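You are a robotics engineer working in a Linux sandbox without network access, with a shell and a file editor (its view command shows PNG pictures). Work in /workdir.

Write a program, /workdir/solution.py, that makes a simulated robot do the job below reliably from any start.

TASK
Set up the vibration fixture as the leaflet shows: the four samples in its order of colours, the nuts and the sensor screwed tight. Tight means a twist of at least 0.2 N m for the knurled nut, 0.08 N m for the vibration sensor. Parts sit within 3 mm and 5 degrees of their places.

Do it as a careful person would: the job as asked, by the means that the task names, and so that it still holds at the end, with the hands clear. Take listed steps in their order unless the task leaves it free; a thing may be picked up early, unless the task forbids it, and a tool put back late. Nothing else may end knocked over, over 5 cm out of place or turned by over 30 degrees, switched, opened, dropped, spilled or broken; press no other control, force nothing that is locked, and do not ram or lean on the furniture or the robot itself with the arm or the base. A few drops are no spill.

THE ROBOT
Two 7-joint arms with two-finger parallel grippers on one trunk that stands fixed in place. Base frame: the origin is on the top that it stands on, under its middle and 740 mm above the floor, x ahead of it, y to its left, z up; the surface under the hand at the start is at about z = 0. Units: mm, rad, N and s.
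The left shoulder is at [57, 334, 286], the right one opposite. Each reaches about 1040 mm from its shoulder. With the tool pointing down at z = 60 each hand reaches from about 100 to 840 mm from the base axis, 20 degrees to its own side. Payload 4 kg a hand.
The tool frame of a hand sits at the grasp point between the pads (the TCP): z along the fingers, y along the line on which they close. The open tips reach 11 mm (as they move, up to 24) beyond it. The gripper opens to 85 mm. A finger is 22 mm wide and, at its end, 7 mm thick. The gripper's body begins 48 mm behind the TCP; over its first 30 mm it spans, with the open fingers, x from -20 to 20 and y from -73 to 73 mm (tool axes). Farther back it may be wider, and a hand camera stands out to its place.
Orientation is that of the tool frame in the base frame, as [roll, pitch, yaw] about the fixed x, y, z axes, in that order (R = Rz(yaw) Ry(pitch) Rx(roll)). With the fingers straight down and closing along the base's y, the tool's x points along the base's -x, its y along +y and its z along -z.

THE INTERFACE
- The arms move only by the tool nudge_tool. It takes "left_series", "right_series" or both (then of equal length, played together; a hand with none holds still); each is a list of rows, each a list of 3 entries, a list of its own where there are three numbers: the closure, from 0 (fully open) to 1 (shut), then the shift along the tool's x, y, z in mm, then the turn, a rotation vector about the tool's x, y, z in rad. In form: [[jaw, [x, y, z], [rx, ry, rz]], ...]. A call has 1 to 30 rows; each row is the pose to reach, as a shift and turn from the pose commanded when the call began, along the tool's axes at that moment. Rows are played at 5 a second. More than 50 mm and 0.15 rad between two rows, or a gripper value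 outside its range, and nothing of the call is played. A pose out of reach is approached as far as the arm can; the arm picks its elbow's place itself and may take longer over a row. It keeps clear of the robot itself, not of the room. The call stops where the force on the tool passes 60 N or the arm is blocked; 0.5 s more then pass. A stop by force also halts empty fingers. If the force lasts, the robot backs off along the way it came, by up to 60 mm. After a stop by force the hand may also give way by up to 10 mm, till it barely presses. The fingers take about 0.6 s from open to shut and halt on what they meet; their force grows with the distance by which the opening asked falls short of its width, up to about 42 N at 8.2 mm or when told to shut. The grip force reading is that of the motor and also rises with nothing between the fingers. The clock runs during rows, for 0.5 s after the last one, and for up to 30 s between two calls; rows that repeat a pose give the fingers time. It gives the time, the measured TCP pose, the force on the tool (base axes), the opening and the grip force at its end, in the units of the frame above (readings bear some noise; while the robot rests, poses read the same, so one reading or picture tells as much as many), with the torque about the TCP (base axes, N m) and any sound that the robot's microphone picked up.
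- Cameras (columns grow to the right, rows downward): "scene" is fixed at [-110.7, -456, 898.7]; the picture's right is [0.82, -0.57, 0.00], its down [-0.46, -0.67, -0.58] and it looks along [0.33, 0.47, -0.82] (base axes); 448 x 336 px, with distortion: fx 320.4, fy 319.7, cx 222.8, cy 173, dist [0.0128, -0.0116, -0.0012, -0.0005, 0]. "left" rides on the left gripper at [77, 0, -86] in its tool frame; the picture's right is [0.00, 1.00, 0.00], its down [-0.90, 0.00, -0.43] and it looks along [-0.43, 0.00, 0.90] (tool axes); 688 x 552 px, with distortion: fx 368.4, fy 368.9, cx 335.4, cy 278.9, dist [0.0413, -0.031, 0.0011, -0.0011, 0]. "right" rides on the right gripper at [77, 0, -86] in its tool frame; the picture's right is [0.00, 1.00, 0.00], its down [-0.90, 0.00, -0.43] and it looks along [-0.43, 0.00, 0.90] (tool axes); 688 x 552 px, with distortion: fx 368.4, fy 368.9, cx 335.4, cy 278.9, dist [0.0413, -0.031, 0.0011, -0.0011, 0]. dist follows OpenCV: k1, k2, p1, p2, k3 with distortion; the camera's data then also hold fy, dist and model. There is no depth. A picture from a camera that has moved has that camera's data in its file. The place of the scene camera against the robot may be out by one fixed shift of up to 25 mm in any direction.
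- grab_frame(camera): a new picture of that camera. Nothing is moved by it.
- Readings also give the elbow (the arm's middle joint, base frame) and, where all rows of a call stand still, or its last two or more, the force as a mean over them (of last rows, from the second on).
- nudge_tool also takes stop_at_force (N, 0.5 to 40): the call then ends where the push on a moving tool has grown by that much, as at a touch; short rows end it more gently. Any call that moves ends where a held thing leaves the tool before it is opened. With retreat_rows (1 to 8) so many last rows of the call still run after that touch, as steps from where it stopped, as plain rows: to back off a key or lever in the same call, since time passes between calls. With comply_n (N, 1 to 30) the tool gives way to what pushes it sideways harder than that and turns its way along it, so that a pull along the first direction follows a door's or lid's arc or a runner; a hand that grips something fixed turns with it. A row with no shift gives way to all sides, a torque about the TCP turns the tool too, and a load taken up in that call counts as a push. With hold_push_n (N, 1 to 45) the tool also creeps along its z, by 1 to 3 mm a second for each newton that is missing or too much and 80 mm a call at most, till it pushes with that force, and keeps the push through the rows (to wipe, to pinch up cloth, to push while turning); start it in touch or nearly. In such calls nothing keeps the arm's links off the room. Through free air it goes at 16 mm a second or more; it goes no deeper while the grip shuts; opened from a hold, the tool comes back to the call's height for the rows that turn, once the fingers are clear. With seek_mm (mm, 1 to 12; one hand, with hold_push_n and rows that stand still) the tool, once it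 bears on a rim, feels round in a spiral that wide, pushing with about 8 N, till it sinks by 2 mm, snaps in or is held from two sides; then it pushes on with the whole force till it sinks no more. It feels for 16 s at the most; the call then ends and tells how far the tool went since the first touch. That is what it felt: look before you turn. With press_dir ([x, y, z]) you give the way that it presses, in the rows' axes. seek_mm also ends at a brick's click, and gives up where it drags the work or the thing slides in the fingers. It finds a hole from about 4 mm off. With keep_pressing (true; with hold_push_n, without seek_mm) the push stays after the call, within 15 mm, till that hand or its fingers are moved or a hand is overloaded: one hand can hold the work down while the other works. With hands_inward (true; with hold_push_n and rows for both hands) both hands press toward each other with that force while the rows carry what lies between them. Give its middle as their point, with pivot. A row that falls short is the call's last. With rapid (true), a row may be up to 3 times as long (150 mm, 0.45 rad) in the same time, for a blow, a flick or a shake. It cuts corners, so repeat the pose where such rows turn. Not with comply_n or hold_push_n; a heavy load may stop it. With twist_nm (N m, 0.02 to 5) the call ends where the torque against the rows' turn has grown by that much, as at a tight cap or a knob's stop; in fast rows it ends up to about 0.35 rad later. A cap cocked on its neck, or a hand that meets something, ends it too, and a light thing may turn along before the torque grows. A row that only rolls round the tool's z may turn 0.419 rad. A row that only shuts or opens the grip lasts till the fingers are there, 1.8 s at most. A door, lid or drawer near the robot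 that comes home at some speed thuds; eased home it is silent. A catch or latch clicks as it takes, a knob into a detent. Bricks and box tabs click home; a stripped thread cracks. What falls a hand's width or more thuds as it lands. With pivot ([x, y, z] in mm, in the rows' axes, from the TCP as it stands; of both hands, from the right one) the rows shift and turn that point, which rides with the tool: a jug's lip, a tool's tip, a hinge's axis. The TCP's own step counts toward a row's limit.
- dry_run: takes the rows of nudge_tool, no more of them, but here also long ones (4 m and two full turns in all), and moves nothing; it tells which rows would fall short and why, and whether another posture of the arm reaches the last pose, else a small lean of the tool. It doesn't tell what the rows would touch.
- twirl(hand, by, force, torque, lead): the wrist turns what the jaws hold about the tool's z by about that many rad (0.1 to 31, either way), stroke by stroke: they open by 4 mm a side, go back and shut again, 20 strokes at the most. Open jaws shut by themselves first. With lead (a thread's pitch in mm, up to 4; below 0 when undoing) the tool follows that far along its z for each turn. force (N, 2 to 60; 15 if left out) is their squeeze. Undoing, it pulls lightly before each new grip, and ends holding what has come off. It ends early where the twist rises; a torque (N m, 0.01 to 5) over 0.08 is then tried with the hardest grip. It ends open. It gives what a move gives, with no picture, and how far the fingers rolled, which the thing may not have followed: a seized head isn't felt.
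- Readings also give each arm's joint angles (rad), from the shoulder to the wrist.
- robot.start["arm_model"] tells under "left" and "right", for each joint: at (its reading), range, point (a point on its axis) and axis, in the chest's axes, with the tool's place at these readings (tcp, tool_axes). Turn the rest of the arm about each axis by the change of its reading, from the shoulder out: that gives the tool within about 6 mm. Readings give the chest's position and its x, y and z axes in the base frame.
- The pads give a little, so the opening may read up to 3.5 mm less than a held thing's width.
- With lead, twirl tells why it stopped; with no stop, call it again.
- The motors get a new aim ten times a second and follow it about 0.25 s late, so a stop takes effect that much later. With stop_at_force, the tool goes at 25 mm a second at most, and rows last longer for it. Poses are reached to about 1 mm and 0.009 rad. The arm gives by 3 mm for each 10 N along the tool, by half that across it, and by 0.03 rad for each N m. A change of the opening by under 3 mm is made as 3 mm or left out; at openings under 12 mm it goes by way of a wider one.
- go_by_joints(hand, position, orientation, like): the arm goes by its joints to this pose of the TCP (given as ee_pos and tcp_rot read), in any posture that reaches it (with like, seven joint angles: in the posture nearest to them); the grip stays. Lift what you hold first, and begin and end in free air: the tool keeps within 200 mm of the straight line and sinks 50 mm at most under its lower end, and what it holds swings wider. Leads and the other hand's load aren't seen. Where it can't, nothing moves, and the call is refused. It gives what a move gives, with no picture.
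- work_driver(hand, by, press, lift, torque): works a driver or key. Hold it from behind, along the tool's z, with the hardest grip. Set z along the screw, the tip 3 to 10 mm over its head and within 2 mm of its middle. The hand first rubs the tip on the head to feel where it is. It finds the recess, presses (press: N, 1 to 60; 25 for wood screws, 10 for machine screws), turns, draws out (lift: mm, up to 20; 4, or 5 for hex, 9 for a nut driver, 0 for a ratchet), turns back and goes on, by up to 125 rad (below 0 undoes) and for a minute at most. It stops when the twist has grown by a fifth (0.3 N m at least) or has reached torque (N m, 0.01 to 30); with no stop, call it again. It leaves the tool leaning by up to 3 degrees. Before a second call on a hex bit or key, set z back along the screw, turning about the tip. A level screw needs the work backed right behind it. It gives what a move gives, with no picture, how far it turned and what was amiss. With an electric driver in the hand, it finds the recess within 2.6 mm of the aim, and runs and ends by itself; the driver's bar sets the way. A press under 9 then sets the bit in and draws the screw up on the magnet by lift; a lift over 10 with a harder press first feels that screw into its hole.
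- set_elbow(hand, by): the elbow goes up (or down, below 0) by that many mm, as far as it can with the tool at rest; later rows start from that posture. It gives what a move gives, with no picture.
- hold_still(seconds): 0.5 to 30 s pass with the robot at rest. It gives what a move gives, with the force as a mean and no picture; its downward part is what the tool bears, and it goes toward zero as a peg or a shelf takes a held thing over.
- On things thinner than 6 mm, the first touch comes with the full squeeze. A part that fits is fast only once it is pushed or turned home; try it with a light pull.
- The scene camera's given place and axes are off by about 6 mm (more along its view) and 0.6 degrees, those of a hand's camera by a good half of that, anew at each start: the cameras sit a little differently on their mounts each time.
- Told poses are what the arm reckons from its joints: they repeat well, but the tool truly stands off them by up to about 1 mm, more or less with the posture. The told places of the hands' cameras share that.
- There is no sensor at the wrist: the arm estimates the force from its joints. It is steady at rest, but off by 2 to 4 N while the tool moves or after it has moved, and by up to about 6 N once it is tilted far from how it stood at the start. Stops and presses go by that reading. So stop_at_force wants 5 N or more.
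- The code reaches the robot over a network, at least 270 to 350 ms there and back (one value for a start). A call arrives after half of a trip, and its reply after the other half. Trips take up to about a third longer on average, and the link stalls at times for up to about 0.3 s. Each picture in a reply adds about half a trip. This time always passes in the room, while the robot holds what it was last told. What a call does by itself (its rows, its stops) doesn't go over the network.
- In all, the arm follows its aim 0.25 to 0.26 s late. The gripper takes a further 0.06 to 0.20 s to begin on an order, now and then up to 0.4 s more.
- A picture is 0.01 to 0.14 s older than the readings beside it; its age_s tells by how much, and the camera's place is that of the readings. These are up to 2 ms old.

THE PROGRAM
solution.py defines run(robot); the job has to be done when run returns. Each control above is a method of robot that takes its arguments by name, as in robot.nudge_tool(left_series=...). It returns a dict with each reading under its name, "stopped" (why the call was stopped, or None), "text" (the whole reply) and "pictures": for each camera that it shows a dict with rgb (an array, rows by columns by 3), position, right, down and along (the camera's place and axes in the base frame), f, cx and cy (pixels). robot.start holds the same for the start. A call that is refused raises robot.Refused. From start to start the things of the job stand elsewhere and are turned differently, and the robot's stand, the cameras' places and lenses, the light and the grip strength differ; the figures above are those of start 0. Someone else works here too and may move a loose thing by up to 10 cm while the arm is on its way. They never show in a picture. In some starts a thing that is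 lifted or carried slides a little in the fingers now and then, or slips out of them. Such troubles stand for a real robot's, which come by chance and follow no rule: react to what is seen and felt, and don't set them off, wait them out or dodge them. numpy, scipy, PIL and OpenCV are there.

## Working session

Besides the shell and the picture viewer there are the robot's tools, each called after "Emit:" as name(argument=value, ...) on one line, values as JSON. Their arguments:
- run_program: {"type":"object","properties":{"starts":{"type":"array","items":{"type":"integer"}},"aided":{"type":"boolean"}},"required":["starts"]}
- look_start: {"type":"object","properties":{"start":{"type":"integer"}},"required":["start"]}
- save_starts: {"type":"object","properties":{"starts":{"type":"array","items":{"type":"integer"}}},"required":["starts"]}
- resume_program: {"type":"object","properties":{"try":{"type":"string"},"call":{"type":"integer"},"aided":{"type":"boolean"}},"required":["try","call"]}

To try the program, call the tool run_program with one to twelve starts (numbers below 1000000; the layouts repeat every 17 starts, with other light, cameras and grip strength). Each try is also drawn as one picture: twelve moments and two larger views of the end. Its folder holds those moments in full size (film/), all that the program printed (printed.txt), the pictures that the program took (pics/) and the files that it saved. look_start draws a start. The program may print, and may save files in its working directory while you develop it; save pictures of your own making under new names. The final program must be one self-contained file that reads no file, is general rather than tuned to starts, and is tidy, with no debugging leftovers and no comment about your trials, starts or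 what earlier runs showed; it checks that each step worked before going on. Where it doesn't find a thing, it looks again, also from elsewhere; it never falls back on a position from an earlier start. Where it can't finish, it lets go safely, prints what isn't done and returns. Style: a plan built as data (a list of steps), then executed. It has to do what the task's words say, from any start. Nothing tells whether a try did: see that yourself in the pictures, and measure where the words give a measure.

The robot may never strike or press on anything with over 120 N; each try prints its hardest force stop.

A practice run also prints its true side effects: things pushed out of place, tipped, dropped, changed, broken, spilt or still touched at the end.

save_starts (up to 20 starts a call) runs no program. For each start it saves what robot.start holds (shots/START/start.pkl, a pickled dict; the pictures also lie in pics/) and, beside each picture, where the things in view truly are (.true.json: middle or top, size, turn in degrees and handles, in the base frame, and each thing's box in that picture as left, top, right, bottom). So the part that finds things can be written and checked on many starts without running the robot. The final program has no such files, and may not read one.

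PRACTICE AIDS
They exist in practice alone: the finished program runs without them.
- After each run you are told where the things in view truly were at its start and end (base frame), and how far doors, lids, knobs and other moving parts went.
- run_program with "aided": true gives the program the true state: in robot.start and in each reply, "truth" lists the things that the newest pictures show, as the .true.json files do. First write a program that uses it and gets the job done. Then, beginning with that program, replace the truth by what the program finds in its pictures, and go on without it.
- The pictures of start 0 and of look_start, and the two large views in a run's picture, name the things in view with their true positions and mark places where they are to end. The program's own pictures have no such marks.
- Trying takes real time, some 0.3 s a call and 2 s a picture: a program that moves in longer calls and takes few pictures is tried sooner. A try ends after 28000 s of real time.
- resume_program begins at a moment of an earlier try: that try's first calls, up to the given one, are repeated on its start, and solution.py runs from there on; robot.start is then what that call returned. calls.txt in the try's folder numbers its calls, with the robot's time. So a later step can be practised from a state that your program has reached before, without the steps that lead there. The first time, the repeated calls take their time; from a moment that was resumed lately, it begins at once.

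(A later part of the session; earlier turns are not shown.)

```bash
cd /workdir && cat dev/src/a_geometry.py dev/src/b_body.py dev/src/c_shapes.py
```

```text
"""Sets up the vibration fixture as its leaflet shows.

The hand cameras are calibrated on the hole pattern of the base plate, the parts are found by
fitting their shapes to the pictures, and the job is a list of steps (see `plan`) that are
carried out and checked one by one. Units: mm, rad, N. Poses are 4 x 4 matrices.
"""
import itertools
from collections import namedtuple
from contextlib import suppress
from dataclasses import dataclass, field
from functools import cached_property, partial

import cv2
import numpy as np
from numpy.linalg import inv, norm
from scipy.optimize import least_squares
from scipy.spatial import ConvexHull
from scipy.spatial.transform import Rotation

PI = np.pi
RANDOM = np.random.default_rng(0)


class Trouble(Exception):
    """Something did not work out; the step that met it may be tried again."""


class NoWay(Trouble):
    """An arm can't get to a pose."""


# ---------------------------------------------------------------------------------------------
# Geometry
# ---------------------------------------------------------------------------------------------

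def frame(position=(0, 0, 0), turn=(0, 0, 0)):
    """Pose, or stack of poses, from a position and a rotation vector."""
    position, turn = np.broadcast_arrays(np.asarray(position, float), np.asarray(turn, float))
    pose = np.tile(np.eye(4), position.shape[:-1] + (1, 1))
    pose[..., :3, :3] = Rotation.from_rotvec(np.array(turn)).as_matrix()
    pose[..., :3, 3] = position
    return pose


def shift(x=0, y=0, z=0):
    return frame((x, y, z))


def about(x=0, y=0, z=0):
    return frame(turn=(x, y, z))


def apply(pose, points):
    """Points (n, 3) carried by a pose or by each of a stack of poses."""
    return np.asarray(points) @ np.swapaxes(pose[..., :3, :3], -1, -2) + pose[..., None, :3, 3]


def origin(pose):
    return pose[..., :3, 3]


def turn_of(pose):
    return Rotation.from_matrix(pose[..., :3, :3]).as_rotvec()


def heading(pose):
    return np.arctan2(pose[1, 0], pose[0, 0])


def wrap(angle):
    return (angle + PI) % (2 * PI) - PI


def gap(first, second):
    """Distance and angle between two poses."""
    between = inv(first) @ second
    return norm(origin(between)), norm(turn_of(between))


def moved_to(pose, position):
    return shift(*(position - origin(pose))) @ pose


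def mean_pose(poses):
    return frame(origin(poses).mean(0), Rotation.from_matrix(poses[:, :3, :3]).mean().as_rotvec())


def round_about(count, axis=(0, 0, 1)):
    return frame(turn=np.arange(count)[:, None] * 2 * PI / count * np.array(axis))


def pointing_down(yaw=0, pitch=0, roll=0):
    """Tool orientation. At yaw 0 the camera is on the robot's side and looks ahead;
    a positive pitch swings the fingers away from the camera's side."""
    return about(z=yaw) @ about(y=-pitch) @ about(x=roll) @ about(y=PI)


def station(tool, near_yaw=0.0):
    """A tool pose as x, y, z, the turn about the vertical and two components of the lean from it."""
    axis = np.cross(tool[:3, 2], (0, 0, 1))
    lean = axis / max(norm(axis), 1e-9) * np.arccos(np.clip(-tool[2, 2], -1, 1))
    yaw = heading(frame(turn=-lean) @ tool @ about(y=PI))
    return np.r_[origin(tool), near_yaw + wrap(yaw - near_yaw), lean[:2]]


def through(stations, step=30.0, turn_step=0.12):
    """Evenly spaced tool poses from the first station (left out) through the others."""
    points = []
    for start, end in zip(stations, stations[1:]):
        way = end - start
        count = int(np.ceil(max(norm(way[:3]) / step, (abs(way[3]) + norm(way[4:])) / turn_step, 1e-6)))
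        points += [start + way * row / count for row in range(1, count + 1)]
    points = np.array(points)
    return (frame(points[:, :3], np.c_[points[:, 4:], np.zeros(len(points))])
            @ frame(turn=points[:, 3:4] * (0, 0, 1)) @ about(y=PI))


def glide(start, *goals, step=30.0):
    """Tool poses along straight lines from the start through the goals."""
    stations = [station(start)]
    for goal in goals:
        stations.append(station(goal, stations[-1][3]))
    return through(stations, step)


Box = namedtuple("Box", "pose half radius", defaults=(0.0,))
Box.__doc__ = "An obstacle: a box with these half sizes, grown all round by a radius."


def box(low, high, radius=0.0):
    low, high = np.array(low, float), np.array(high, float)
    return Box(frame((low + high) / 2), (high - low) / 2, radius)


def rod(start, end, radius):
    start, end = np.array(start, float), np.array(end, float)
    turn = Rotation.align_vectors([end - start], [(0, 0, 1)])[0].as_rotvec()
    return Box(frame((start + end) / 2, turn), np.array((0, 0, norm(end - start) / 2)), radius)


def placed(pose, boxes):
    return [Box(pose @ one.pose, one.half, one.radius) for one in boxes]


def clearance(centres, radii, boxes, enough=60.0):
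    """Least distance, up to `enough`, from each set of balls (..., n, 3) to the boxes."""
    sets = centres.reshape(-1, *centres.shape[-2:])
    least = np.full(len(sets), enough)
    columns = np.ascontiguousarray(sets.transpose(2, 0, 1), np.float32)
    low, high = (columns - radii).min(2).T, (columns + radii).max(2).T
    for one in boxes:
        axes, middle = one.pose[:3, :3], origin(one.pose)
        reach = np.abs(axes) @ one.half + one.radius + least[:, None]
        near = ((low < middle + reach) & (high > middle - reach)).all(1)
        if near.any():
            local = np.tensordot(axes.T.astype(np.float32), columns[:, near], 1)
            out = np.abs(local - (middle @ axes)[:, None, None]) - one.half[:, None, None]
            distance = np.sqrt((np.maximum(out, 0) ** 2).sum(0)) + np.minimum(out.max(0), 0)
            least[near] = np.minimum(least[near], (distance - radii).min(1) - one.radius)
    return least.reshape(centres.shape[:-2])


def hidden(eye, points, boxes, margin=0.0):
    """Which of the points have a box between them and the eye, or lie in one."""
    found = np.zeros(len(points), bool)
    rays = np.ascontiguousarray((points - eye).T)
    directions = rays / (np.sqrt((rays ** 2).sum(0)) + 1e-9)
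    for one in boxes:
        half, towards = one.half + one.radius + margin, origin(one.pose) - eye
        slack = towards @ towards - half @ half
        near = np.flatnonzero(towards @ directions > (np.sqrt(slack) if slack > 0 else -np.inf))
        if len(near):
            middle, way = towards @ one.pose[:3, :3], one.pose[:3, :3].T @ rays[:, near] + 1e-9
            low, high = (middle - half)[:, None] / way, (middle + half)[:, None] / way
            enter, leave = np.minimum(low, high).max(0), np.maximum(low, high).min(0)
            found[near] |= (enter < leave) & (enter < 1) & (leave > 0)
    return found


# ---------------------------------------------------------------------------------------------
# The robot's body
# ---------------------------------------------------------------------------------------------

SIDE = {"left": 1, "right": -1}
UPPER_ARM, FOREARM, WRIST_TO_TCP = 421.0, 314.0, 310.0
JOINT_LIMIT = np.array((3.054, 2.199, 3.054, 2.531, 3.054, 2.042, 3.054))
SWIVELS = np.radians(np.arange(-75, 76, 15))
FULL_OPENING = 85.0
CAMERA_AT = np.array((77.0, 0.0, -86.0))

MAST = [Box(shift(z=10), np.array((0, 0, 15.0)), 48), box((-85, -15, 92), (70, 15, 106), 14),
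        rod((6, 0, 100), (-158, 0, 718), 22), rod((-150, 0, 790), (-90, 0, 810), 70)]


def shoulder(side):
    return np.array((60.0, 330.0 * SIDE[side], 286.0))


def column(side):
    """The fixed foot of an arm, and the shoulder that turns on it."""
    x, y, z = shoulder(side)
    return [rod((x, y, 0), (x, y, z), 47), box((x - 62, y - 30, 0), (x, y + 30, 120)),
            rod((x, y, z - 45), (x, y, z), 62)]


def tip_reach(opening):
    """How far the finger tips stand out beyond the TCP."""
    return np.sqrt(57.15 ** 2 - (opening / 2 - 4.9) ** 2) - 32.6


def finger_boxes(opening):
    """The gripper as the hand camera sees it, in the tool frame."""
    tip, inner = tip_reach(opening), opening / 2
    one = [box((-11.7, inner - 0.3, tip - 38), (11.7, inner + 8, tip - 1.5)),
           box((-9, inner + 5, tip - 40), (9, inner + 15, tip - 8)),
           box((-14, inner + 2, tip - 58), (14, inner + 26, tip - 38)),
           box((-20, max(inner - 2, 1.5), -80), (20, inner + 24, tip - 50)),
           box((-14, inner + 16, -90), (14, 78, tip - 48))]
    return one + placed(about(z=PI), one) + [box((-38, -42, -140), (38, 42, -74))]


def hand_balls(opening):
    """Centres and radii of balls that fill the hand up to the wrist, in the tool frame."""
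    tip, inner = tip_reach(opening), opening / 2
    half = [(x, inner + 3.5, tip - back, 3.5) for x in (-7.5, -2.5, 2.5, 7.5) for back in (3.5, 9, 17, 26, 35)]
    half += [(x, inner + 8, tip - back, 5) for x in (-3, 3) for back in (16, 24, 32)]
    half += [(0, inner + 13, tip - 47, 13), (0, inner + 17, tip - 62, 16), (0, 55, -72, 19), (0, 25, -68, 20),
             (55, 22, -155, 25)]
    balls = half + [(x, -y, z, radius) for x, y, z, radius in half]
    balls += [(82, 0, -98, 22), (58, 0, -115, 20), (0, 0, -WRIST_TO_TCP, 52)]
    balls += [(0, 0, z, 40) for z in (-105, -140, -180, -220, -265)]
    balls = np.array(balls, float)
    return balls[:, :3], balls[:, 3]


def euler_zyz(turns, sign):
    """The angles of three joints (roll, bend, roll) for these rotations, with the bend's sign given."""
    return (np.arctan2(sign * turns[..., 1, 2], sign * turns[..., 0, 2]),
            sign * np.arccos(np.clip(turns[..., 2, 2], -1, 1)),
            np.arctan2(sign * turns[..., 2, 1], -sign * turns[..., 2, 0]))


def postures(side, tools):
    """Joint angles (n, swivels, 7) and elbows for n tool poses, with the elbow up; and the wrists."""
    wrist = origin(tools) - WRIST_TO_TCP * tools[:, :3, 2]
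    reach = wrist - shoulder(side)
    length = norm(reach, axis=1, keepdims=True)
    along = reach / length
    length = np.clip(length, UPPER_ARM - FOREARM + 1, UPPER_ARM + FOREARM - 1)
    across = np.cross(along, (0, 0, 1.0))
    across /= norm(across, axis=1, keepdims=True) + 1e-9
    foot = (UPPER_ARM ** 2 - FOREARM ** 2 + length ** 2) / (2 * length)
    out = np.cos(SWIVELS)[:, None] * np.cross(across, along)[:, None] + np.sin(SWIVELS)[:, None] * across[:, None]
    upper = ((foot * along)[:, None] + np.sqrt(UPPER_ARM ** 2 - foot ** 2)[:, None] * out) / UPPER_ARM
    lower = ((length * along)[:, None] - UPPER_ARM * upper) / FOREARM
    hinge = np.cross(upper, lower)
    hinge /= norm(hinge, axis=-1, keepdims=True)
    upper_axes = np.stack((np.cross(hinge, upper), hinge, upper), -1)
    lower_axes = np.stack((np.cross(hinge, lower), hinge, lower), -1)
    in_wrist = np.swapaxes(lower_axes, -1, -2) @ (tools[:, None, :3, :3] * (-1, -1, 1))
    ahead, aside = (upper[..., :2] * along[:, None, :2]).sum(-1), (upper * across[:, None]).sum(-1)
    first = euler_zyz(upper_axes, np.where(ahead > -0.5 * np.abs(aside), 1, -1))
    last = euler_zyz(in_wrist, np.where(in_wrist[..., 0, 2] > -0.6 * np.abs(in_wrist[..., 1, 2]), 1, -1))
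    bend = np.arccos(np.clip((upper * lower).sum(-1), -1, 1))
    sign = SIDE[side]
    joints = np.stack((*first, bend, *last), -1) * (-sign, 1, sign, 1, sign, 1, sign)
    return joints, shoulder(side) + UPPER_ARM * upper, wrist


def rated_postures(side, tools, robot, room):
    """The strain of each posture for each tool pose (inf if it can't be taken), and the postures.
    The arm picks its elbow's place with no regard to the room, so all likely places must clear it."""
    joints, elbow, wrist = postures(side, tools)
    share = np.linspace(0, 1, 6)[:, None]
    upper = shoulder(side) + share[1:] * (elbow - shoulder(side))[..., None, :]
    lower = elbow[..., None, :] + share[1:] * (wrist[:, None] - elbow)[..., None, :]
    links = np.concatenate((upper, lower), -2)
    free = np.minimum(clearance(links, 48.0, robot), clearance(links[:, 2:-2:2], 60.0, room).min(1, keepdims=True))
    spare = (JOINT_LIMIT - np.abs(joints)) / (1, 1, 1, 0.3, 1, 0.6, 2.0)
    lean = joints[:, len(SWIVELS) // 2, 1:2]
    bearing = np.abs(np.arctan2(*(wrist - shoulder(side)).T[1::-1]))[:, None]
    shortfalls = (8 * (np.maximum(0.6 - spare, 0) ** 2).sum(-1), 0.6 * SWIVELS ** 2, (1 - free / 60) ** 2,
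                  6 * (0.4 - joints[..., 5]).clip(0, 0.4), 6 * (0.7 - joints[..., 3]).clip(0),
                  10 * (0.25 - lean).clip(0), 3 * (bearing - 1.7).clip(0))
    barred = ((spare.min(-1) < 0.08) | (free < 0) | (joints[..., 3] < 0.3) | (elbow[..., 2] < 380)
              | (lean < -0.1) | (bearing > 2.85))
    return np.where(barred, np.inf, sum(shortfalls)), joints


def strain_along(strain, joints, first_roll):
    """The least strain with which the arm follows a way without its last joint passing its stop.
    Each pose that it can't take counts 1000; the last one counts much, as the arm is to work there."""
    neighbours = np.abs(SWIVELS - SWIVELS[:, None]) < 0.3
    total, roll = np.zeros(len(SWIVELS)), np.full(len(SWIVELS), first_roll)
    for cost, next_roll in zip(np.where(np.isinf(strain), 1000, strain), joints[..., 6]):
        total = cost + np.where(neighbours & (np.abs(next_roll[:, None] - roll) < 4.5), total, np.inf).min(1)
        roll = next_roll
    return (total + 12 * (cost - cost.min()).clip(max=10)).min()


# ---------------------------------------------------------------------------------------------
# The shapes of the things
# ---------------------------------------------------------------------------------------------

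class Solid:
    """A convex piece of a thing, and the material that it looks like (None if that can't be relied on)."""

    def __init__(self, points, look):
        self.points, self.look = np.array(points, float), look
        self.hull = ConvexHull(self.points)
        self.planes = np.unique(self.hull.equations.round(6), axis=0)

    def depth(self, points):
        return -(points @ self.planes[:, :3].T + self.planes[:, 3]).max(1)

    def hides(self, eye, points):
        start = self.planes[:, :3] @ eye + self.planes[:, 3] + 0.1
        rate = (points - eye) @ self.planes[:, :3].T + 1e-12
        crossing = -start / rate
        enter = np.where(rate < 0, crossing, 0).max(1)
        return enter < np.where(rate > 0, crossing, 1).min(1).clip(max=1)

    def coloured(self, pose, eye):
        """The corners of the faces that show the material. Bright metal mirrors the table,
        save for the faces that mirror what is above."""
        points = apply(pose, self.points)
        if self.look != "steel":
            return points
        normals, ray = self.hull.equations[:, :3] @ pose[:3, :3].T, points.mean(0) - eye
        facing = normals @ ray
        return points[np.unique(self.hull.simplices[(facing < 0) & (ray[2] > 2 * facing * normals[:, 2])])]

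    def edges(self, spacing, least):
        """Rows of: a point on an edge, the edge's direction, and the normals of its two faces."""
        rows = []
        for face, (corners, neighbours) in enumerate(zip(self.hull.simplices, self.hull.neighbors)):
            for opposite, other in enumerate(neighbours):
                first, second = self.hull.equations[[face, other], :3]
                if other > face and first @ second < 0.9999:
                    start, end = self.points[np.delete(corners, opposite)]
                    count = max(least, int(norm(end - start) / spacing + RANDOM.random()))
                    rows += [np.r_[start + (end - start) * (k + 0.5) / count, (end - start) / norm(end - start),
                                   first, second] for k in range(count)]
        return np.array(rows)


def cuboid(low, high, look):
    return Solid(list(itertools.product(*zip(low, high))), look)


def turned(profile, look, sides=32, at=np.eye(4)):
    """A round or many-sided piece about z, from pairs of corner radius and height."""
    angles = (np.arange(sides) + 0.5) * 2 * PI / sides
    return Solid(apply(at, [(r * np.cos(a), r * np.sin(a), z) for r, z in profile for a in angles]), look)


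class Shape:
    """A thing made of convex pieces. Holes are rims (x, y, z, radius, +1 on top or -1 below).
    Its edges are kept as points at this spacing, at least so many on each."""

    def __init__(self, solids, holes=(), spacing=2.5, least=0):
        self.solids = solids
        angles = np.arange(20) * PI / 10
        circle = np.c_[np.cos(angles), np.sin(angles), 0 * angles]
        self.rims = [((x, y, z) + radius * circle, np.array((0, 0, facing))) for x, y, z, radius, facing in holes]
        self.boxes = [box(solid.points.min(0), solid.points.max(0)) for solid in solids]
        self.corners = np.vstack([solid.points for solid in solids])
        self.radius = norm(self.corners, axis=1).max()
        edges = []
        for solid in solids:
            rows = solid.edges(spacing, least)
            for other in solids:
                if other is not solid:
                    rows = rows[other.depth(rows[:, :3]) < -0.05]
            edges.append(rows)
        for rim, facing in self.rims:
            edges.append(np.c_[rim, np.roll(circle, 5, 0), 0 * rim + facing, 0 * rim])
        self.edges = np.vstack(edges)
        cells = (self.edges[:, :3] // 7).astype(int)
        self.skin = self.edges[np.unique(cells, axis=0, return_index=True)[1], :3]

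    def outline(self, eye):
        """Points and directions of the edges that show from the eye, in the shape's own frame."""
        points, directions, first, second = np.hsplit(self.edges, 4)
        faces = [((eye - points) * normal).sum(1) > 0 for normal in (first, second)]
        shown = (faces[0] != faces[1]) | (faces[0] & ((first * second).sum(1) < 0.85))
        points, directions = points[shown], directions[shown]
        free = ~np.any([solid.hides(eye, points) for solid in self.solids], axis=0)
        return points[free], directions[free]


STUD_U, STUD_V, STUD_TOP = 32.0, 96.0, 54.0
VEES = (63.0, 21.0, -21.0, -63.0)
PLATE_TOP = 18.0
BLOCK_AT, SLOT_AT = (-86.0, 45.0), (-90.0, -50.0)
STUDS = [(u, v) for u in (STUD_U, -STUD_U) for v in (STUD_V, -STUD_V)]
PLATE_DOTS = np.array([(u, v, 0.0) for u in (0, -58) for v in range(-100, 101, 25)])
LENGTHWISE = about(y=PI / 2)


def plate_shape():
    """Its origin is on the top face between the studs; x points to the back, y to the left."""
    (block_u, block_v), (slot_u, slot_v) = BLOCK_AT, SLOT_AT
    stud = ((4, 0), (4, STUD_TOP - 1.5), (3.2, STUD_TOP))
    return Shape([cuboid((-106, -120, -PLATE_TOP), (56, 120, 0), "grey"),
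                  cuboid((slot_u - 4.8, slot_v - 28.7, 0), (slot_u + 4.8, slot_v + 28.7, 15), "black")]
                 + [turned(stud, "grey", 16, shift(u, v)) for u, v in STUDS]
                 + [turned(((3, 0), (3, 12)), "grey", 16, shift(block_u, block_v + v)) for v in (-14, 14)],
                 [(u, v, 0, 1.7, 1) for u, v, _ in PLATE_DOTS])


def saddle_shape():
    marks = (108, *VEES, -108)
    solids = [cuboid((-108, -11, -10), (108, 11, 0), "black")]
    for high, low in zip(marks, marks[1:]):
        top = (low + 10 * (low > -108), high - 10 * (high < 108))
        solids.append(Solid([(x, y, z) for y in (-11, 11) for z, span in ((0, (low, high)), (10, top)) for x in span],
                            "black"))
    return Shape(solids, [(x, 0, 10 * up, 4.4, up) for x in (-STUD_V, STUD_V) for up in (1, -1)], 3.0)


def sample_shape(colour):
    return Shape([turned(((14.6, -13), (14.6, 13)), colour, 8, LENGTHWISE)]
                 + [turned(((9, 13 * end), (9, 44.3 * end)), "grey", at=LENGTHWISE) for end in (1, -1)]
                 + [turned(((7.9, 44.3 * end), (4.2, 56.5 * end)), colour, at=LENGTHWISE) for end in (1, -1)])


PLATE, SADDLE = plate_shape(), saddle_shape()
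PLATE_RIM = box((-108, -122, -PLATE_TOP), (58, 122, -1))
BAR = Shape([cuboid((-108, -11, -6), (108, 11, 6), "gold")],
            [(x, 0, 6 * up, 4.4, up) for x in (-STUD_V, STUD_V) for up in (1, -1)], 3.0)
NUT = Shape([turned(((12.9, -2.6), (12.2, 7.5)), "steel"), turned(((7.5, -7.5), (7.5, -2.6)), None, 16)],
            [(0, 0, 7.5 * up, 4.0, up) for up in (1, -1)], 2.0)
BLOCK = Shape([cuboid((-23, -12, -10), (23, 12, 10), "blue"), turned(((2.5, 10), (2.5, 17)), None, 16)],
              [(x, 0, 10 * up, 3.3, up) for x in (-14, 14) for up in (1, -1)], 2.0)
SENSOR = Shape([turned(((11, -13), (11, -4)), "steel", 6), turned(((9, -4), (9, 12.5)), "steel"),
                turned(((3, 12.5), (3, 19.5)), "gold", 16)], [(0, 0, -13, 3.0, -1)], 1.5)
TAG = Shape([cuboid((-25, -1.5, -22.5), (25, 1.5, 22.5), "yellow")], least=12)
HOLDER = Shape([Solid([(x * (34 - bevel), y * (18 - bevel), z) for x in (-1, 1) for y in (-1, 1)
                       for bevel, z in ((1.5, -30.5), (0, -29), (0, -24), (1.5, -22.5))], None),
                cuboid((-28.7, -4.8, -22.5), (28.7, 4.8, -7.5), None)])
TAG_IN_HOLDER = Shape([cuboid((-25, -1.5, -7.5), (25, 1.5, 22.5), "yellow"), *HOLDER.solids], least=6)

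# The leaflet's origin is the middle of its lower edge; x points away from the reader.
LEANING = about(y=PI / 6)
LEAFLET = Shape([Solid(apply(LEANING, list(itertools.product((0, 2), (-210, 210), (0, 306)))), "white")], spacing=8.0)
LEAFLET_STAND = placed(LEANING, [box((0, -210, 0), (4, 210, 306), 2)]) + [
    box((0, -210, 0), (195, 210, 3)), box((80, -210, 0), (190, 210, 130)), box((140, -210, 0), (170, 210, 240))]
PANEL_AT, PANEL_SCALE = (-102.0, 60.0), 0.42
```

```bash
cd /workdir && cat dev/src/d_vision.py
```

```text
# ---------------------------------------------------------------------------------------------
# Pictures
# ---------------------------------------------------------------------------------------------

# Ranges of lightness, warmth and greenness, each as the logarithm of a ratio to the table's.
MATERIALS = {
    "table": ((-0.5, -0.07, -0.04), (0.5, 0.07, 0.04)),
    "grey": ((-0.9, -0.5, -0.15), (3, -0.1, 0.06)),
    "steel": ((-1.0, -0.5, -0.15), (3, -0.08, 0.06)),
    "white": ((-0.15, -0.4, -0.15), (3, -0.08, 0.06)),
    "black": ((-5, -0.6, -0.2), (-0.6, -0.04, 0.1)),
    "red": ((-5, 0.4, -2), (3, 3, -0.25)),
    "blue": ((-1.6, -3, -0.4), (3, -0.55, 0.2)),
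    "green": ((-5, -3, 0.25), (3, -0.2, 2)),
    "gold": ((-5, 0.25, 0.06), (3, 3, 0.36)),
    "yellow": ((-5, 0.3, 0.2), (3, 3, 2)),
}


def told_camera(picture):
    return np.r_[np.c_[picture["right"], picture["down"], picture["along"], picture["position"]], [(0, 0, 0, 1)]]


class View:
    """A picture from a hand camera, with the place of the camera and of what blocks its sight."""

    def __init__(self, picture, arm, tool, opening, screens):
        self.rgb, self.arm, self.tool, self.told = picture["rgb"], arm, tool, told_camera(picture)
        self.focal = np.array((picture["f"], picture.get("fy", picture["f"])))
        self.centre = np.array((picture["cx"], picture["cy"]))
        self.distortion = np.array(picture.get("dist", np.zeros(5)), float)
        self.screens = placed(tool, finger_boxes(opening)) + screens
        self.tones = cv2.GaussianBlur(np.log(self.rgb.astype(np.float32) + 25), (0, 0), 0.7)

    @property
    def camera(self):
        return self.told @ self.arm.mount

    @property
    def eye(self):
        return origin(self.camera)

    def project(self, points, camera=None):
        camera = self.camera if camera is None else camera
        local = (points - origin(camera)) @ camera[:3, :3]
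        depth = np.maximum(local[..., 2], 1e-3)
        x, y = np.clip(local[..., 0] / depth, -1.3, 1.3), np.clip(local[..., 1] / depth, -1.3, 1.3)
        k1, k2, p1, p2, k3 = self.distortion
        r2 = x * x + y * y
        scale = 1 + r2 * (k1 + r2 * (k2 + r2 * k3))
        bent = (x * scale + 2 * p1 * x * y + p2 * (r2 + 2 * x * x), y * scale + p1 * (r2 + 2 * y * y) + 2 * p2 * x * y)
        return np.stack(bent, -1) * self.focal + self.centre

    def on_level(self, pixels, height):
        """Where the rays through these pixels meet a level plane."""
        matrix = np.r_[np.c_[np.diag(self.focal), self.centre], [(0, 0, 1)]]
        flat = cv2.undistortPoints(np.asarray(pixels, np.float32).reshape(-1, 1, 2), matrix, self.distortion)[:, 0]
        rays = np.c_[flat, np.ones(len(flat))] @ self.camera[:3, :3].T
        return self.eye + rays * ((height - self.eye[2]) / np.minimum(rays[:, 2:], -0.02))

    def shows(self, points, screens=(), border=3):
        pixels = self.project(points)
        inside = (pixels > border).all(1) & (pixels < np.array(self.rgb.shape[1::-1]) - 1 - border).all(1)
        inside[inside] = ~hidden(self.eye, points[inside], self.screens + list(screens), 0.3)
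        return inside

    def sight(self, height, screens=()):
        """A mask of the pixels in which the level at this height is not blocked."""
        rows, columns = self.rgb.shape[:2]
        grid = np.mgrid[1.5:columns:4, 1.5:rows:4].T
        points = self.on_level(grid.reshape(-1, 2), height)
        free = ~hidden(self.eye, points, self.screens + list(screens), 1.0)
        return cv2.resize(free.reshape(grid.shape[:2]).astype(np.float32), (columns, rows))

    def colours(self):
        """Lightness, warmth and greenness of each pixel, against those of the table near it."""
        tones = cv2.GaussianBlur(np.log(self.rgb.astype(np.float32) + 12), (0, 0), 1.0)
        colours = tones @ np.array(((1 / 3, 1, -0.5), (1 / 3, 0, 1), (1 / 3, -1, -0.5)), np.float32)
        if self.arm.table_colour is None:
            samples = colours[self.sight(0) > 0.9][::7]
            typical = samples[np.argsort(samples[:, 1])[int(0.75 * len(samples))]]
            for _ in range(4):
                typical = np.median(samples[(np.abs(samples - typical) < (0.5, 0.07, 0.04)).all(1)], axis=0)
            self.arm.table_colour = typical
        colours -= self.arm.table_colour
        table = cv2.inRange(colours, *MATERIALS["table"]) / np.float32(255)
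        overall = (table * colours[..., 0]).sum() / (table.sum() + 100)
        nearby = [cv2.blur(image, (61, 61)) for image in (table * colours[..., 0], table)]
        colours[..., 0] -= (nearby[0] + 0.05 * overall) / (nearby[1] + 0.05)
        return colours

    @cached_property
    def masks(self):
        colours = self.colours()
        return {look: np.packbits(cv2.inRange(colours, *span), axis=1) for look, span in MATERIALS.items()}

    def material(self, look):
        """An image that is 1 where the picture shows this material."""
        return np.unpackbits(self.masks[look], axis=1, count=self.rgb.shape[1]).astype(np.float32)


def read_at(image, pixels):
    """The image's values at an array (rows, columns, 2) of pixel positions."""
    return cv2.remap(image, pixels.astype(np.float32), None, cv2.INTER_LINEAR, borderMode=cv2.BORDER_REPLICATE)


def edge_profiles(view, shape, pose, axes, reach, screens):
    """For each edge point in view: the contrast along its normal, in half pixels, and the
    pixels by which a shift or turn of the thing about the axes moves it along that normal."""
    points, directions = shape.outline(apply(inv(pose), [view.eye])[0])
    points, directions = apply(pose, points), directions @ pose[:3, :3].T
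    shown = view.shows(points, screens)
    points, directions = points[shown], directions[shown]
    if not len(points):
        return np.zeros((0, 4 * reach + 1)), np.zeros((0, 6))
    pixels = view.project(points)
    tangent = view.project(points + 0.1 * directions) - pixels
    tangent /= norm(tangent, axis=1, keepdims=True) + 1e-9
    normal = tangent[:, ::-1] * (1, -1)
    steps = np.arange(-2 * reach - 1, 2 * reach + 2)[:, None] / 2
    line = pixels[:, None] + steps * normal[:, None]
    tones = sum(read_at(view.tones, line + side * tangent[:, None]) for side in (-1.2, 0, 1.2)) / 3
    change = tones[:, 2:] - tones[:, :-2]
    contrast = np.sqrt(change.mean(-1) ** 2 + 4 * change.var(-1))
    motions = [np.broadcast_to(axis, points.shape) for axis in axes.T]
    motions += [np.cross(axis, points - origin(pose)) for axis in axes.T]
    rates = [((view.project(points + 0.002 * motion) - pixels) * normal).sum(1) / 0.002 for motion in motions]
    return contrast, np.array(rates).T


def fit_edges(views, shape, pose, spread, axes=np.eye(3), screens=()):
    """Lays the shape's edges onto those in the pictures. The spread says how far the pose may be
    off, along and about the axes. Gives the pose and the share of edge points that found an edge,
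    with those counted apart that fix the pose along the first axis and along the second."""
    spread, total, support = np.array(spread, float), np.zeros(6), 0.0
    for reach in (14, 4, 3):
        found = [edge_profiles(view, shape, pose, axes, reach, screens) for view in views]
        contrast, rates = (np.vstack(part) for part in zip(*found))
        if len(rates) < 15:
            return pose, 0.0
        rates, strength = rates * spread, contrast / (contrast + 0.06)
        offsets = np.arange(-2 * reach, 2 * reach + 1) / 2
        step = best_guess(strength, rates, reach) if reach > 5 else np.zeros(6)
        left, middle, right = contrast[:, :-2], contrast[:, 1:-1], contrast[:, 2:]
        peaks = np.where((middle >= left) & (middle > right), strength[:, 1:-1], 0)
        places = offsets[1:-1] + 0.25 * (left - right) / np.minimum(left - 2 * middle + right, -1e-9)
        rows = np.arange(len(rates))
        for width in (1.5, 1.0, 0.7, 0.7):
            liking = peaks ** 2 * np.exp(-0.5 * ((places - (rates @ step)[:, None]) / width) ** 2)
            best = liking.argmax(1)
            weighted = rates.T * liking[rows, best]
            step = np.linalg.solve(weighted @ rates + np.eye(6), weighted @ places[rows, best].clip(-reach, reach) - total)
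        bearing = np.c_[np.ones(len(rates)), rates[:, :2] ** 2 + 1e-9]
        shares = (liking[rows, best] > 0.07) @ bearing / bearing.sum(0)
        support = (shares[0] + shares.min()) / 2
        total += step
        move = step * spread
        pose = moved_to(frame(turn=axes @ move[3:]) @ pose, origin(pose) + axes @ move[:3])
    return pose, support


def best_guess(strength, rates, reach):
    """The step, in units of the spread, that puts the most contrast under the edge points."""
    smooth = cv2.GaussianBlur(strength.astype(np.float32), (7, 1), 1.5) ** 2
    smooth = np.pad(smooth, ((0, 0), (1, 1)), constant_values=np.median(smooth))
    picked = RANDOM.permutation(len(rates))[:250]
    guesses = RANDOM.normal(0, 1, (2500, 6)) * RANDOM.choice((0.3, 1), (2500, 1))
    for scatter in (0.3, 0.15, 0.07, 0):
        columns = np.clip(np.rint(2 * (guesses @ rates[picked].T + reach)).astype(int) + 1, 0, smooth.shape[1] - 1)
        score = smooth[picked, columns].mean(1) * (1 - 0.004 * (guesses ** 2).sum(1))
        leaders = guesses[np.argsort(-score)[:30]]
        guesses = np.vstack((leaders, np.repeat(leaders, 30, 0) + RANDOM.normal(0, scatter, (900, 6))))
    return leaders[0]


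def silhouettes(view, shape, pose):
    """The material and the outline in the picture of each piece of the shape, the lowest first,
    and the outlines of the holes that show."""
    def drawn(points):
        return cv2.convexHull(view.project(points).astype(np.float32))[:, 0]

    solids = sorted(shape.solids, key=lambda solid: apply(pose, solid.points)[:, 2].max())
    pieces = [(solid.look, solid.coloured(pose, view.eye)) for solid in solids]
    eye = apply(inv(pose), [view.eye])[0]
    return ([(look, drawn(points)) for look, points in pieces if look and len(points)],
            [drawn(apply(pose, rim)) for rim, facing in shape.rims if (eye - rim[0]) @ facing > 0])


def cut_out(image, corner, scale, size):
    matrix = scale * np.c_[np.eye(2), -corner]
    return cv2.warpAffine(image, matrix, tuple(int(length) for length in size), flags=cv2.INTER_LINEAR)


def match(view, sight, shape, pose, slack, least_shown=0.75):
    """Slides the shape's silhouette over the picture by up to `slack` mm. Gives how well its
    materials fill it and end at its rim (1 at best), and the pose where they do so best."""
    pieces, holes = silhouettes(view, shape, pose)
    if not pieces:
        return 0.0, pose
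    corners = np.vstack([outline for _, outline in pieces])
    scale = min(1.0, 80 / np.ptp(corners, axis=0).max())
    hull = cv2.convexHull(corners)
    rim = max(2, round(scale * cv2.contourArea(hull) / (cv2.arcLength(hull, True) + 1)))
    corner = corners.min(0) - (rim + 2) / scale
    size = np.ceil(scale * np.ptp(corners, axis=0)).astype(int) + 2 * rim + 5
    looks = list({look for look, _ in pieces})
    labels = np.zeros(size[::-1], np.uint8)
    for label, outline in [(looks.index(look) + 1, outline) for look, outline in pieces] + [(0, one) for one in holes]:
        cv2.fillConvexPoly(labels, np.rint(16 * scale * (outline - corner)).astype(np.int32), label, shift=4)
    body = (labels > 0).astype(np.uint8)
    outside = 1 - cv2.dilate(body, np.ones((3, 3)))
    slide = int(scale * slack * view.focal[0] / norm(view.eye - origin(pose)))
    window = partial(cut_out, corner=corner - slide / scale, scale=scale, size=size + 2 * slide)
    free, gain, weights = window(sight), 0.0, np.zeros(labels.shape, np.float32)
    for index, look in enumerate(looks, 1):
        inside = (labels == index).astype(np.uint8)
        around = cv2.dilate(inside, cv2.getStructuringElement(cv2.MORPH_ELLIPSE, (2 * rim + 3,) * 2)) * outside
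        weight = 1 / np.sqrt(inside.sum() + 10)
        weights += weight * inside
        gain += weight * cv2.matchTemplate(window(view.material(look)) * free, np.float32(inside - 0.6 * around),
                                           cv2.TM_CCORR)
    score = gain / np.maximum(cv2.matchTemplate(free, weights, cv2.TM_CCORR), least_shown * weights.sum() + 1e-6)
    _, best, _, place = cv2.minMaxLoc(score)
    pixel = view.project(origin(pose))
    start, end = view.on_level([pixel, pixel + (np.array(place) - slide) / scale], origin(pose)[2])
    return best, shift(*(end - start)) @ pose


def patches(view, sight, look, height, size):
    """Points at this height where the picture shows the material over about this size."""
    pixels = size * view.focal[0] / (view.eye[2] - height)
    density = cv2.GaussianBlur(view.material(look) * sight, (0, 0), np.clip(pixels / 4, 1.5, 20))
    density += 1e-4 * RANDOM.random(density.shape, np.float32)
    peaks = (density > 0.4) & (density == cv2.dilate(density, np.ones((int(1.5 * pixels) | 1,) * 2)))
    return view.on_level(np.argwhere(peaks)[:, ::-1], height) if peaks.any() else np.zeros((0, 3))


def best_match(view, sight, shape, rest, point, turns, slack):
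    """The best match of a shape that lies in the pose `rest`, turned, near this point."""
    def tried(centre, yaws, slack):
        poses = [shift(*centre[:2]) @ about(z=yaw) @ rest for yaw in yaws]
        found = [(*match(view, sight, shape, pose, slack), yaw) for pose, yaw in zip(poses, yaws)]
        return max(found, key=lambda one: one[0])

    score, pose, yaw = tried(point, turns, slack)
    if score > 0.2:
        step = turns[1] - turns[0] if len(turns) > 1 else 0.0
        score, pose, yaw = tried(origin(pose), np.unique(yaw + step * np.arange(-3, 4) / 4), 0.3 * slack)
    return score, pose


def dark_dots(view):
    """The middles of the small dark spots in the picture."""
    grey = cv2.cvtColor(view.rgb, cv2.COLOR_RGB2GRAY).astype(np.float32)
    ground = cv2.morphologyEx(cv2.GaussianBlur(grey, (0, 0), 0.8), cv2.MORPH_CLOSE,
                              cv2.getStructuringElement(cv2.MORPH_ELLIPSE, (17, 17)))
    darkness = 1 - grey / (ground + 1)
    stats = cv2.connectedComponentsWithStats(((darkness > 0.22) & (ground > 60)).astype(np.uint8))[2]
    middles = [(-99, -99)]
    for x, y, width, height, area in stats[1:]:
        if area > max(4, 0.5 * width * height) and max(width, height) < 16 and min(x, y) > 2:
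            moments = cv2.moments(np.clip(darkness[y - 2:y + height + 2, x - 2:x + width + 2] - 0.1, 0, 1))
            middles.append((x - 2 + moments["m10"] / moments["m00"], y - 2 + moments["m01"] / moments["m00"]))
    return np.array(middles)


def plate_dots(view, plate, screens=()):
    """The plate's holes that the picture shows, in the plate's frame, and their pixels."""
    dots, points = dark_dots(view), apply(plate, PLATE_DOTS)
    offsets = dots - view.project(points)[:, None]
    shown = view.shows(points, screens, border=10)
    near = offsets[shown][norm(offsets[shown], axis=2) < 8 * view.focal[0] / norm(view.eye - origin(plate))]
    misses = [norm(offsets - common, axis=2) for common in near] or [norm(offsets, axis=2)]
    miss = min(misses, key=lambda one: one.min(1).clip(0, 3).sum())
    paired = shown & (miss.min(1) < 3)
    return PLATE_DOTS[paired], dots[miss.argmin(1)[paired]]


def calibrate(sightings, plate):
    """From views of the plate's holes: how the camera sits on its mount, and the plate's pose."""
    spread = np.array((4, 4, 7, 0.01, 0.01, 0.01, 20, 20, 0.1, 0.002, 0.002, 0.1))

    def poses(values):
        values = values * spread
        return frame(values[:3], values[3:6]), plate @ frame(values[6:9], values[9:])

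    def errors(values):
        mount, pose = poses(values)
        return np.concatenate([(view.project(apply(pose, points), view.told @ mount) - pixels).ravel() / 0.5
                               for view, points, pixels in sightings] + [values])

    solution = least_squares(errors, np.zeros(12), loss="soft_l1")
    return *poses(solution.x), 0.5 * np.median(np.abs(solution.fun[:-12]))


def leaflet_behind(view, plate):
    """The pose that best puts the leaflet's lower edge between paper and table, and how well it does."""
    along = np.linspace(-204, 204, 24)
    probes = [(3, y, 5) for y in along] + [(-9, y, 0) for y in along] + [(0, y, 0) for y in (-222, 222)]
    grid = np.mgrid[110:280:4, -100:260:7, -0.24:0.25:0.02].reshape(3, -1).T
    poses = plate @ frame(np.c_[grid[:, :2], np.full(len(grid), -PLATE_TOP)], grid[:, 2:] * (0, 0, 1))
    columns, rows = np.rint(view.project(apply(poses, probes))).astype(int).T
    paper, table = (cv2.blur(view.material(look), (3, 3))[rows.clip(0, view.rgb.shape[0] - 1),
                                                           columns.clip(0, view.rgb.shape[1] - 1)].T
                    for look in ("white", "table"))
    score = 0.85 * (paper[:, :24] * table[:, 24:48]).mean(1) + 0.15 * table[:, 48:].mean(1)
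    return poses[score.argmax()], score.max()


def colour_order(view, leaflet):
    """The samples' colours from left to right in the leaflet's view from above, or None if unclear."""
    up, left = np.mgrid[-25:25:0.5, -60:60:0.5]
    points = apply(leaflet @ LEANING, np.stack((0 * up, left + PANEL_AT[0], up + PANEL_AT[1]), -1).reshape(-1, 3))
    pixels = view.project(points).reshape(*up.shape, 2)
    shares = {look: read_at(view.material(look), pixels) for look in ("gold", "red", "blue", "green")}
    bars = shares.pop("gold")
    if bars.mean() < 0.06 or not view.shows(points[::20]).all():
        return None
    shares["white"] = 1 - sum(shares.values())
    up, left = up - np.average(up, weights=bars), left - np.average(left, weights=bars)
    collars = [(np.abs(up) < 3.5) & (np.abs(left - PANEL_SCALE * vee) < 3) for vee in VEES]
    order = [max(shares, key=lambda look: shares[look][collar].mean()) for collar in collars]
    clear = all(shares[look][collar].mean() > 0.6 for look, collar in zip(order, collars))
    return order if clear and len(set(order)) == len(VEES) else None
```

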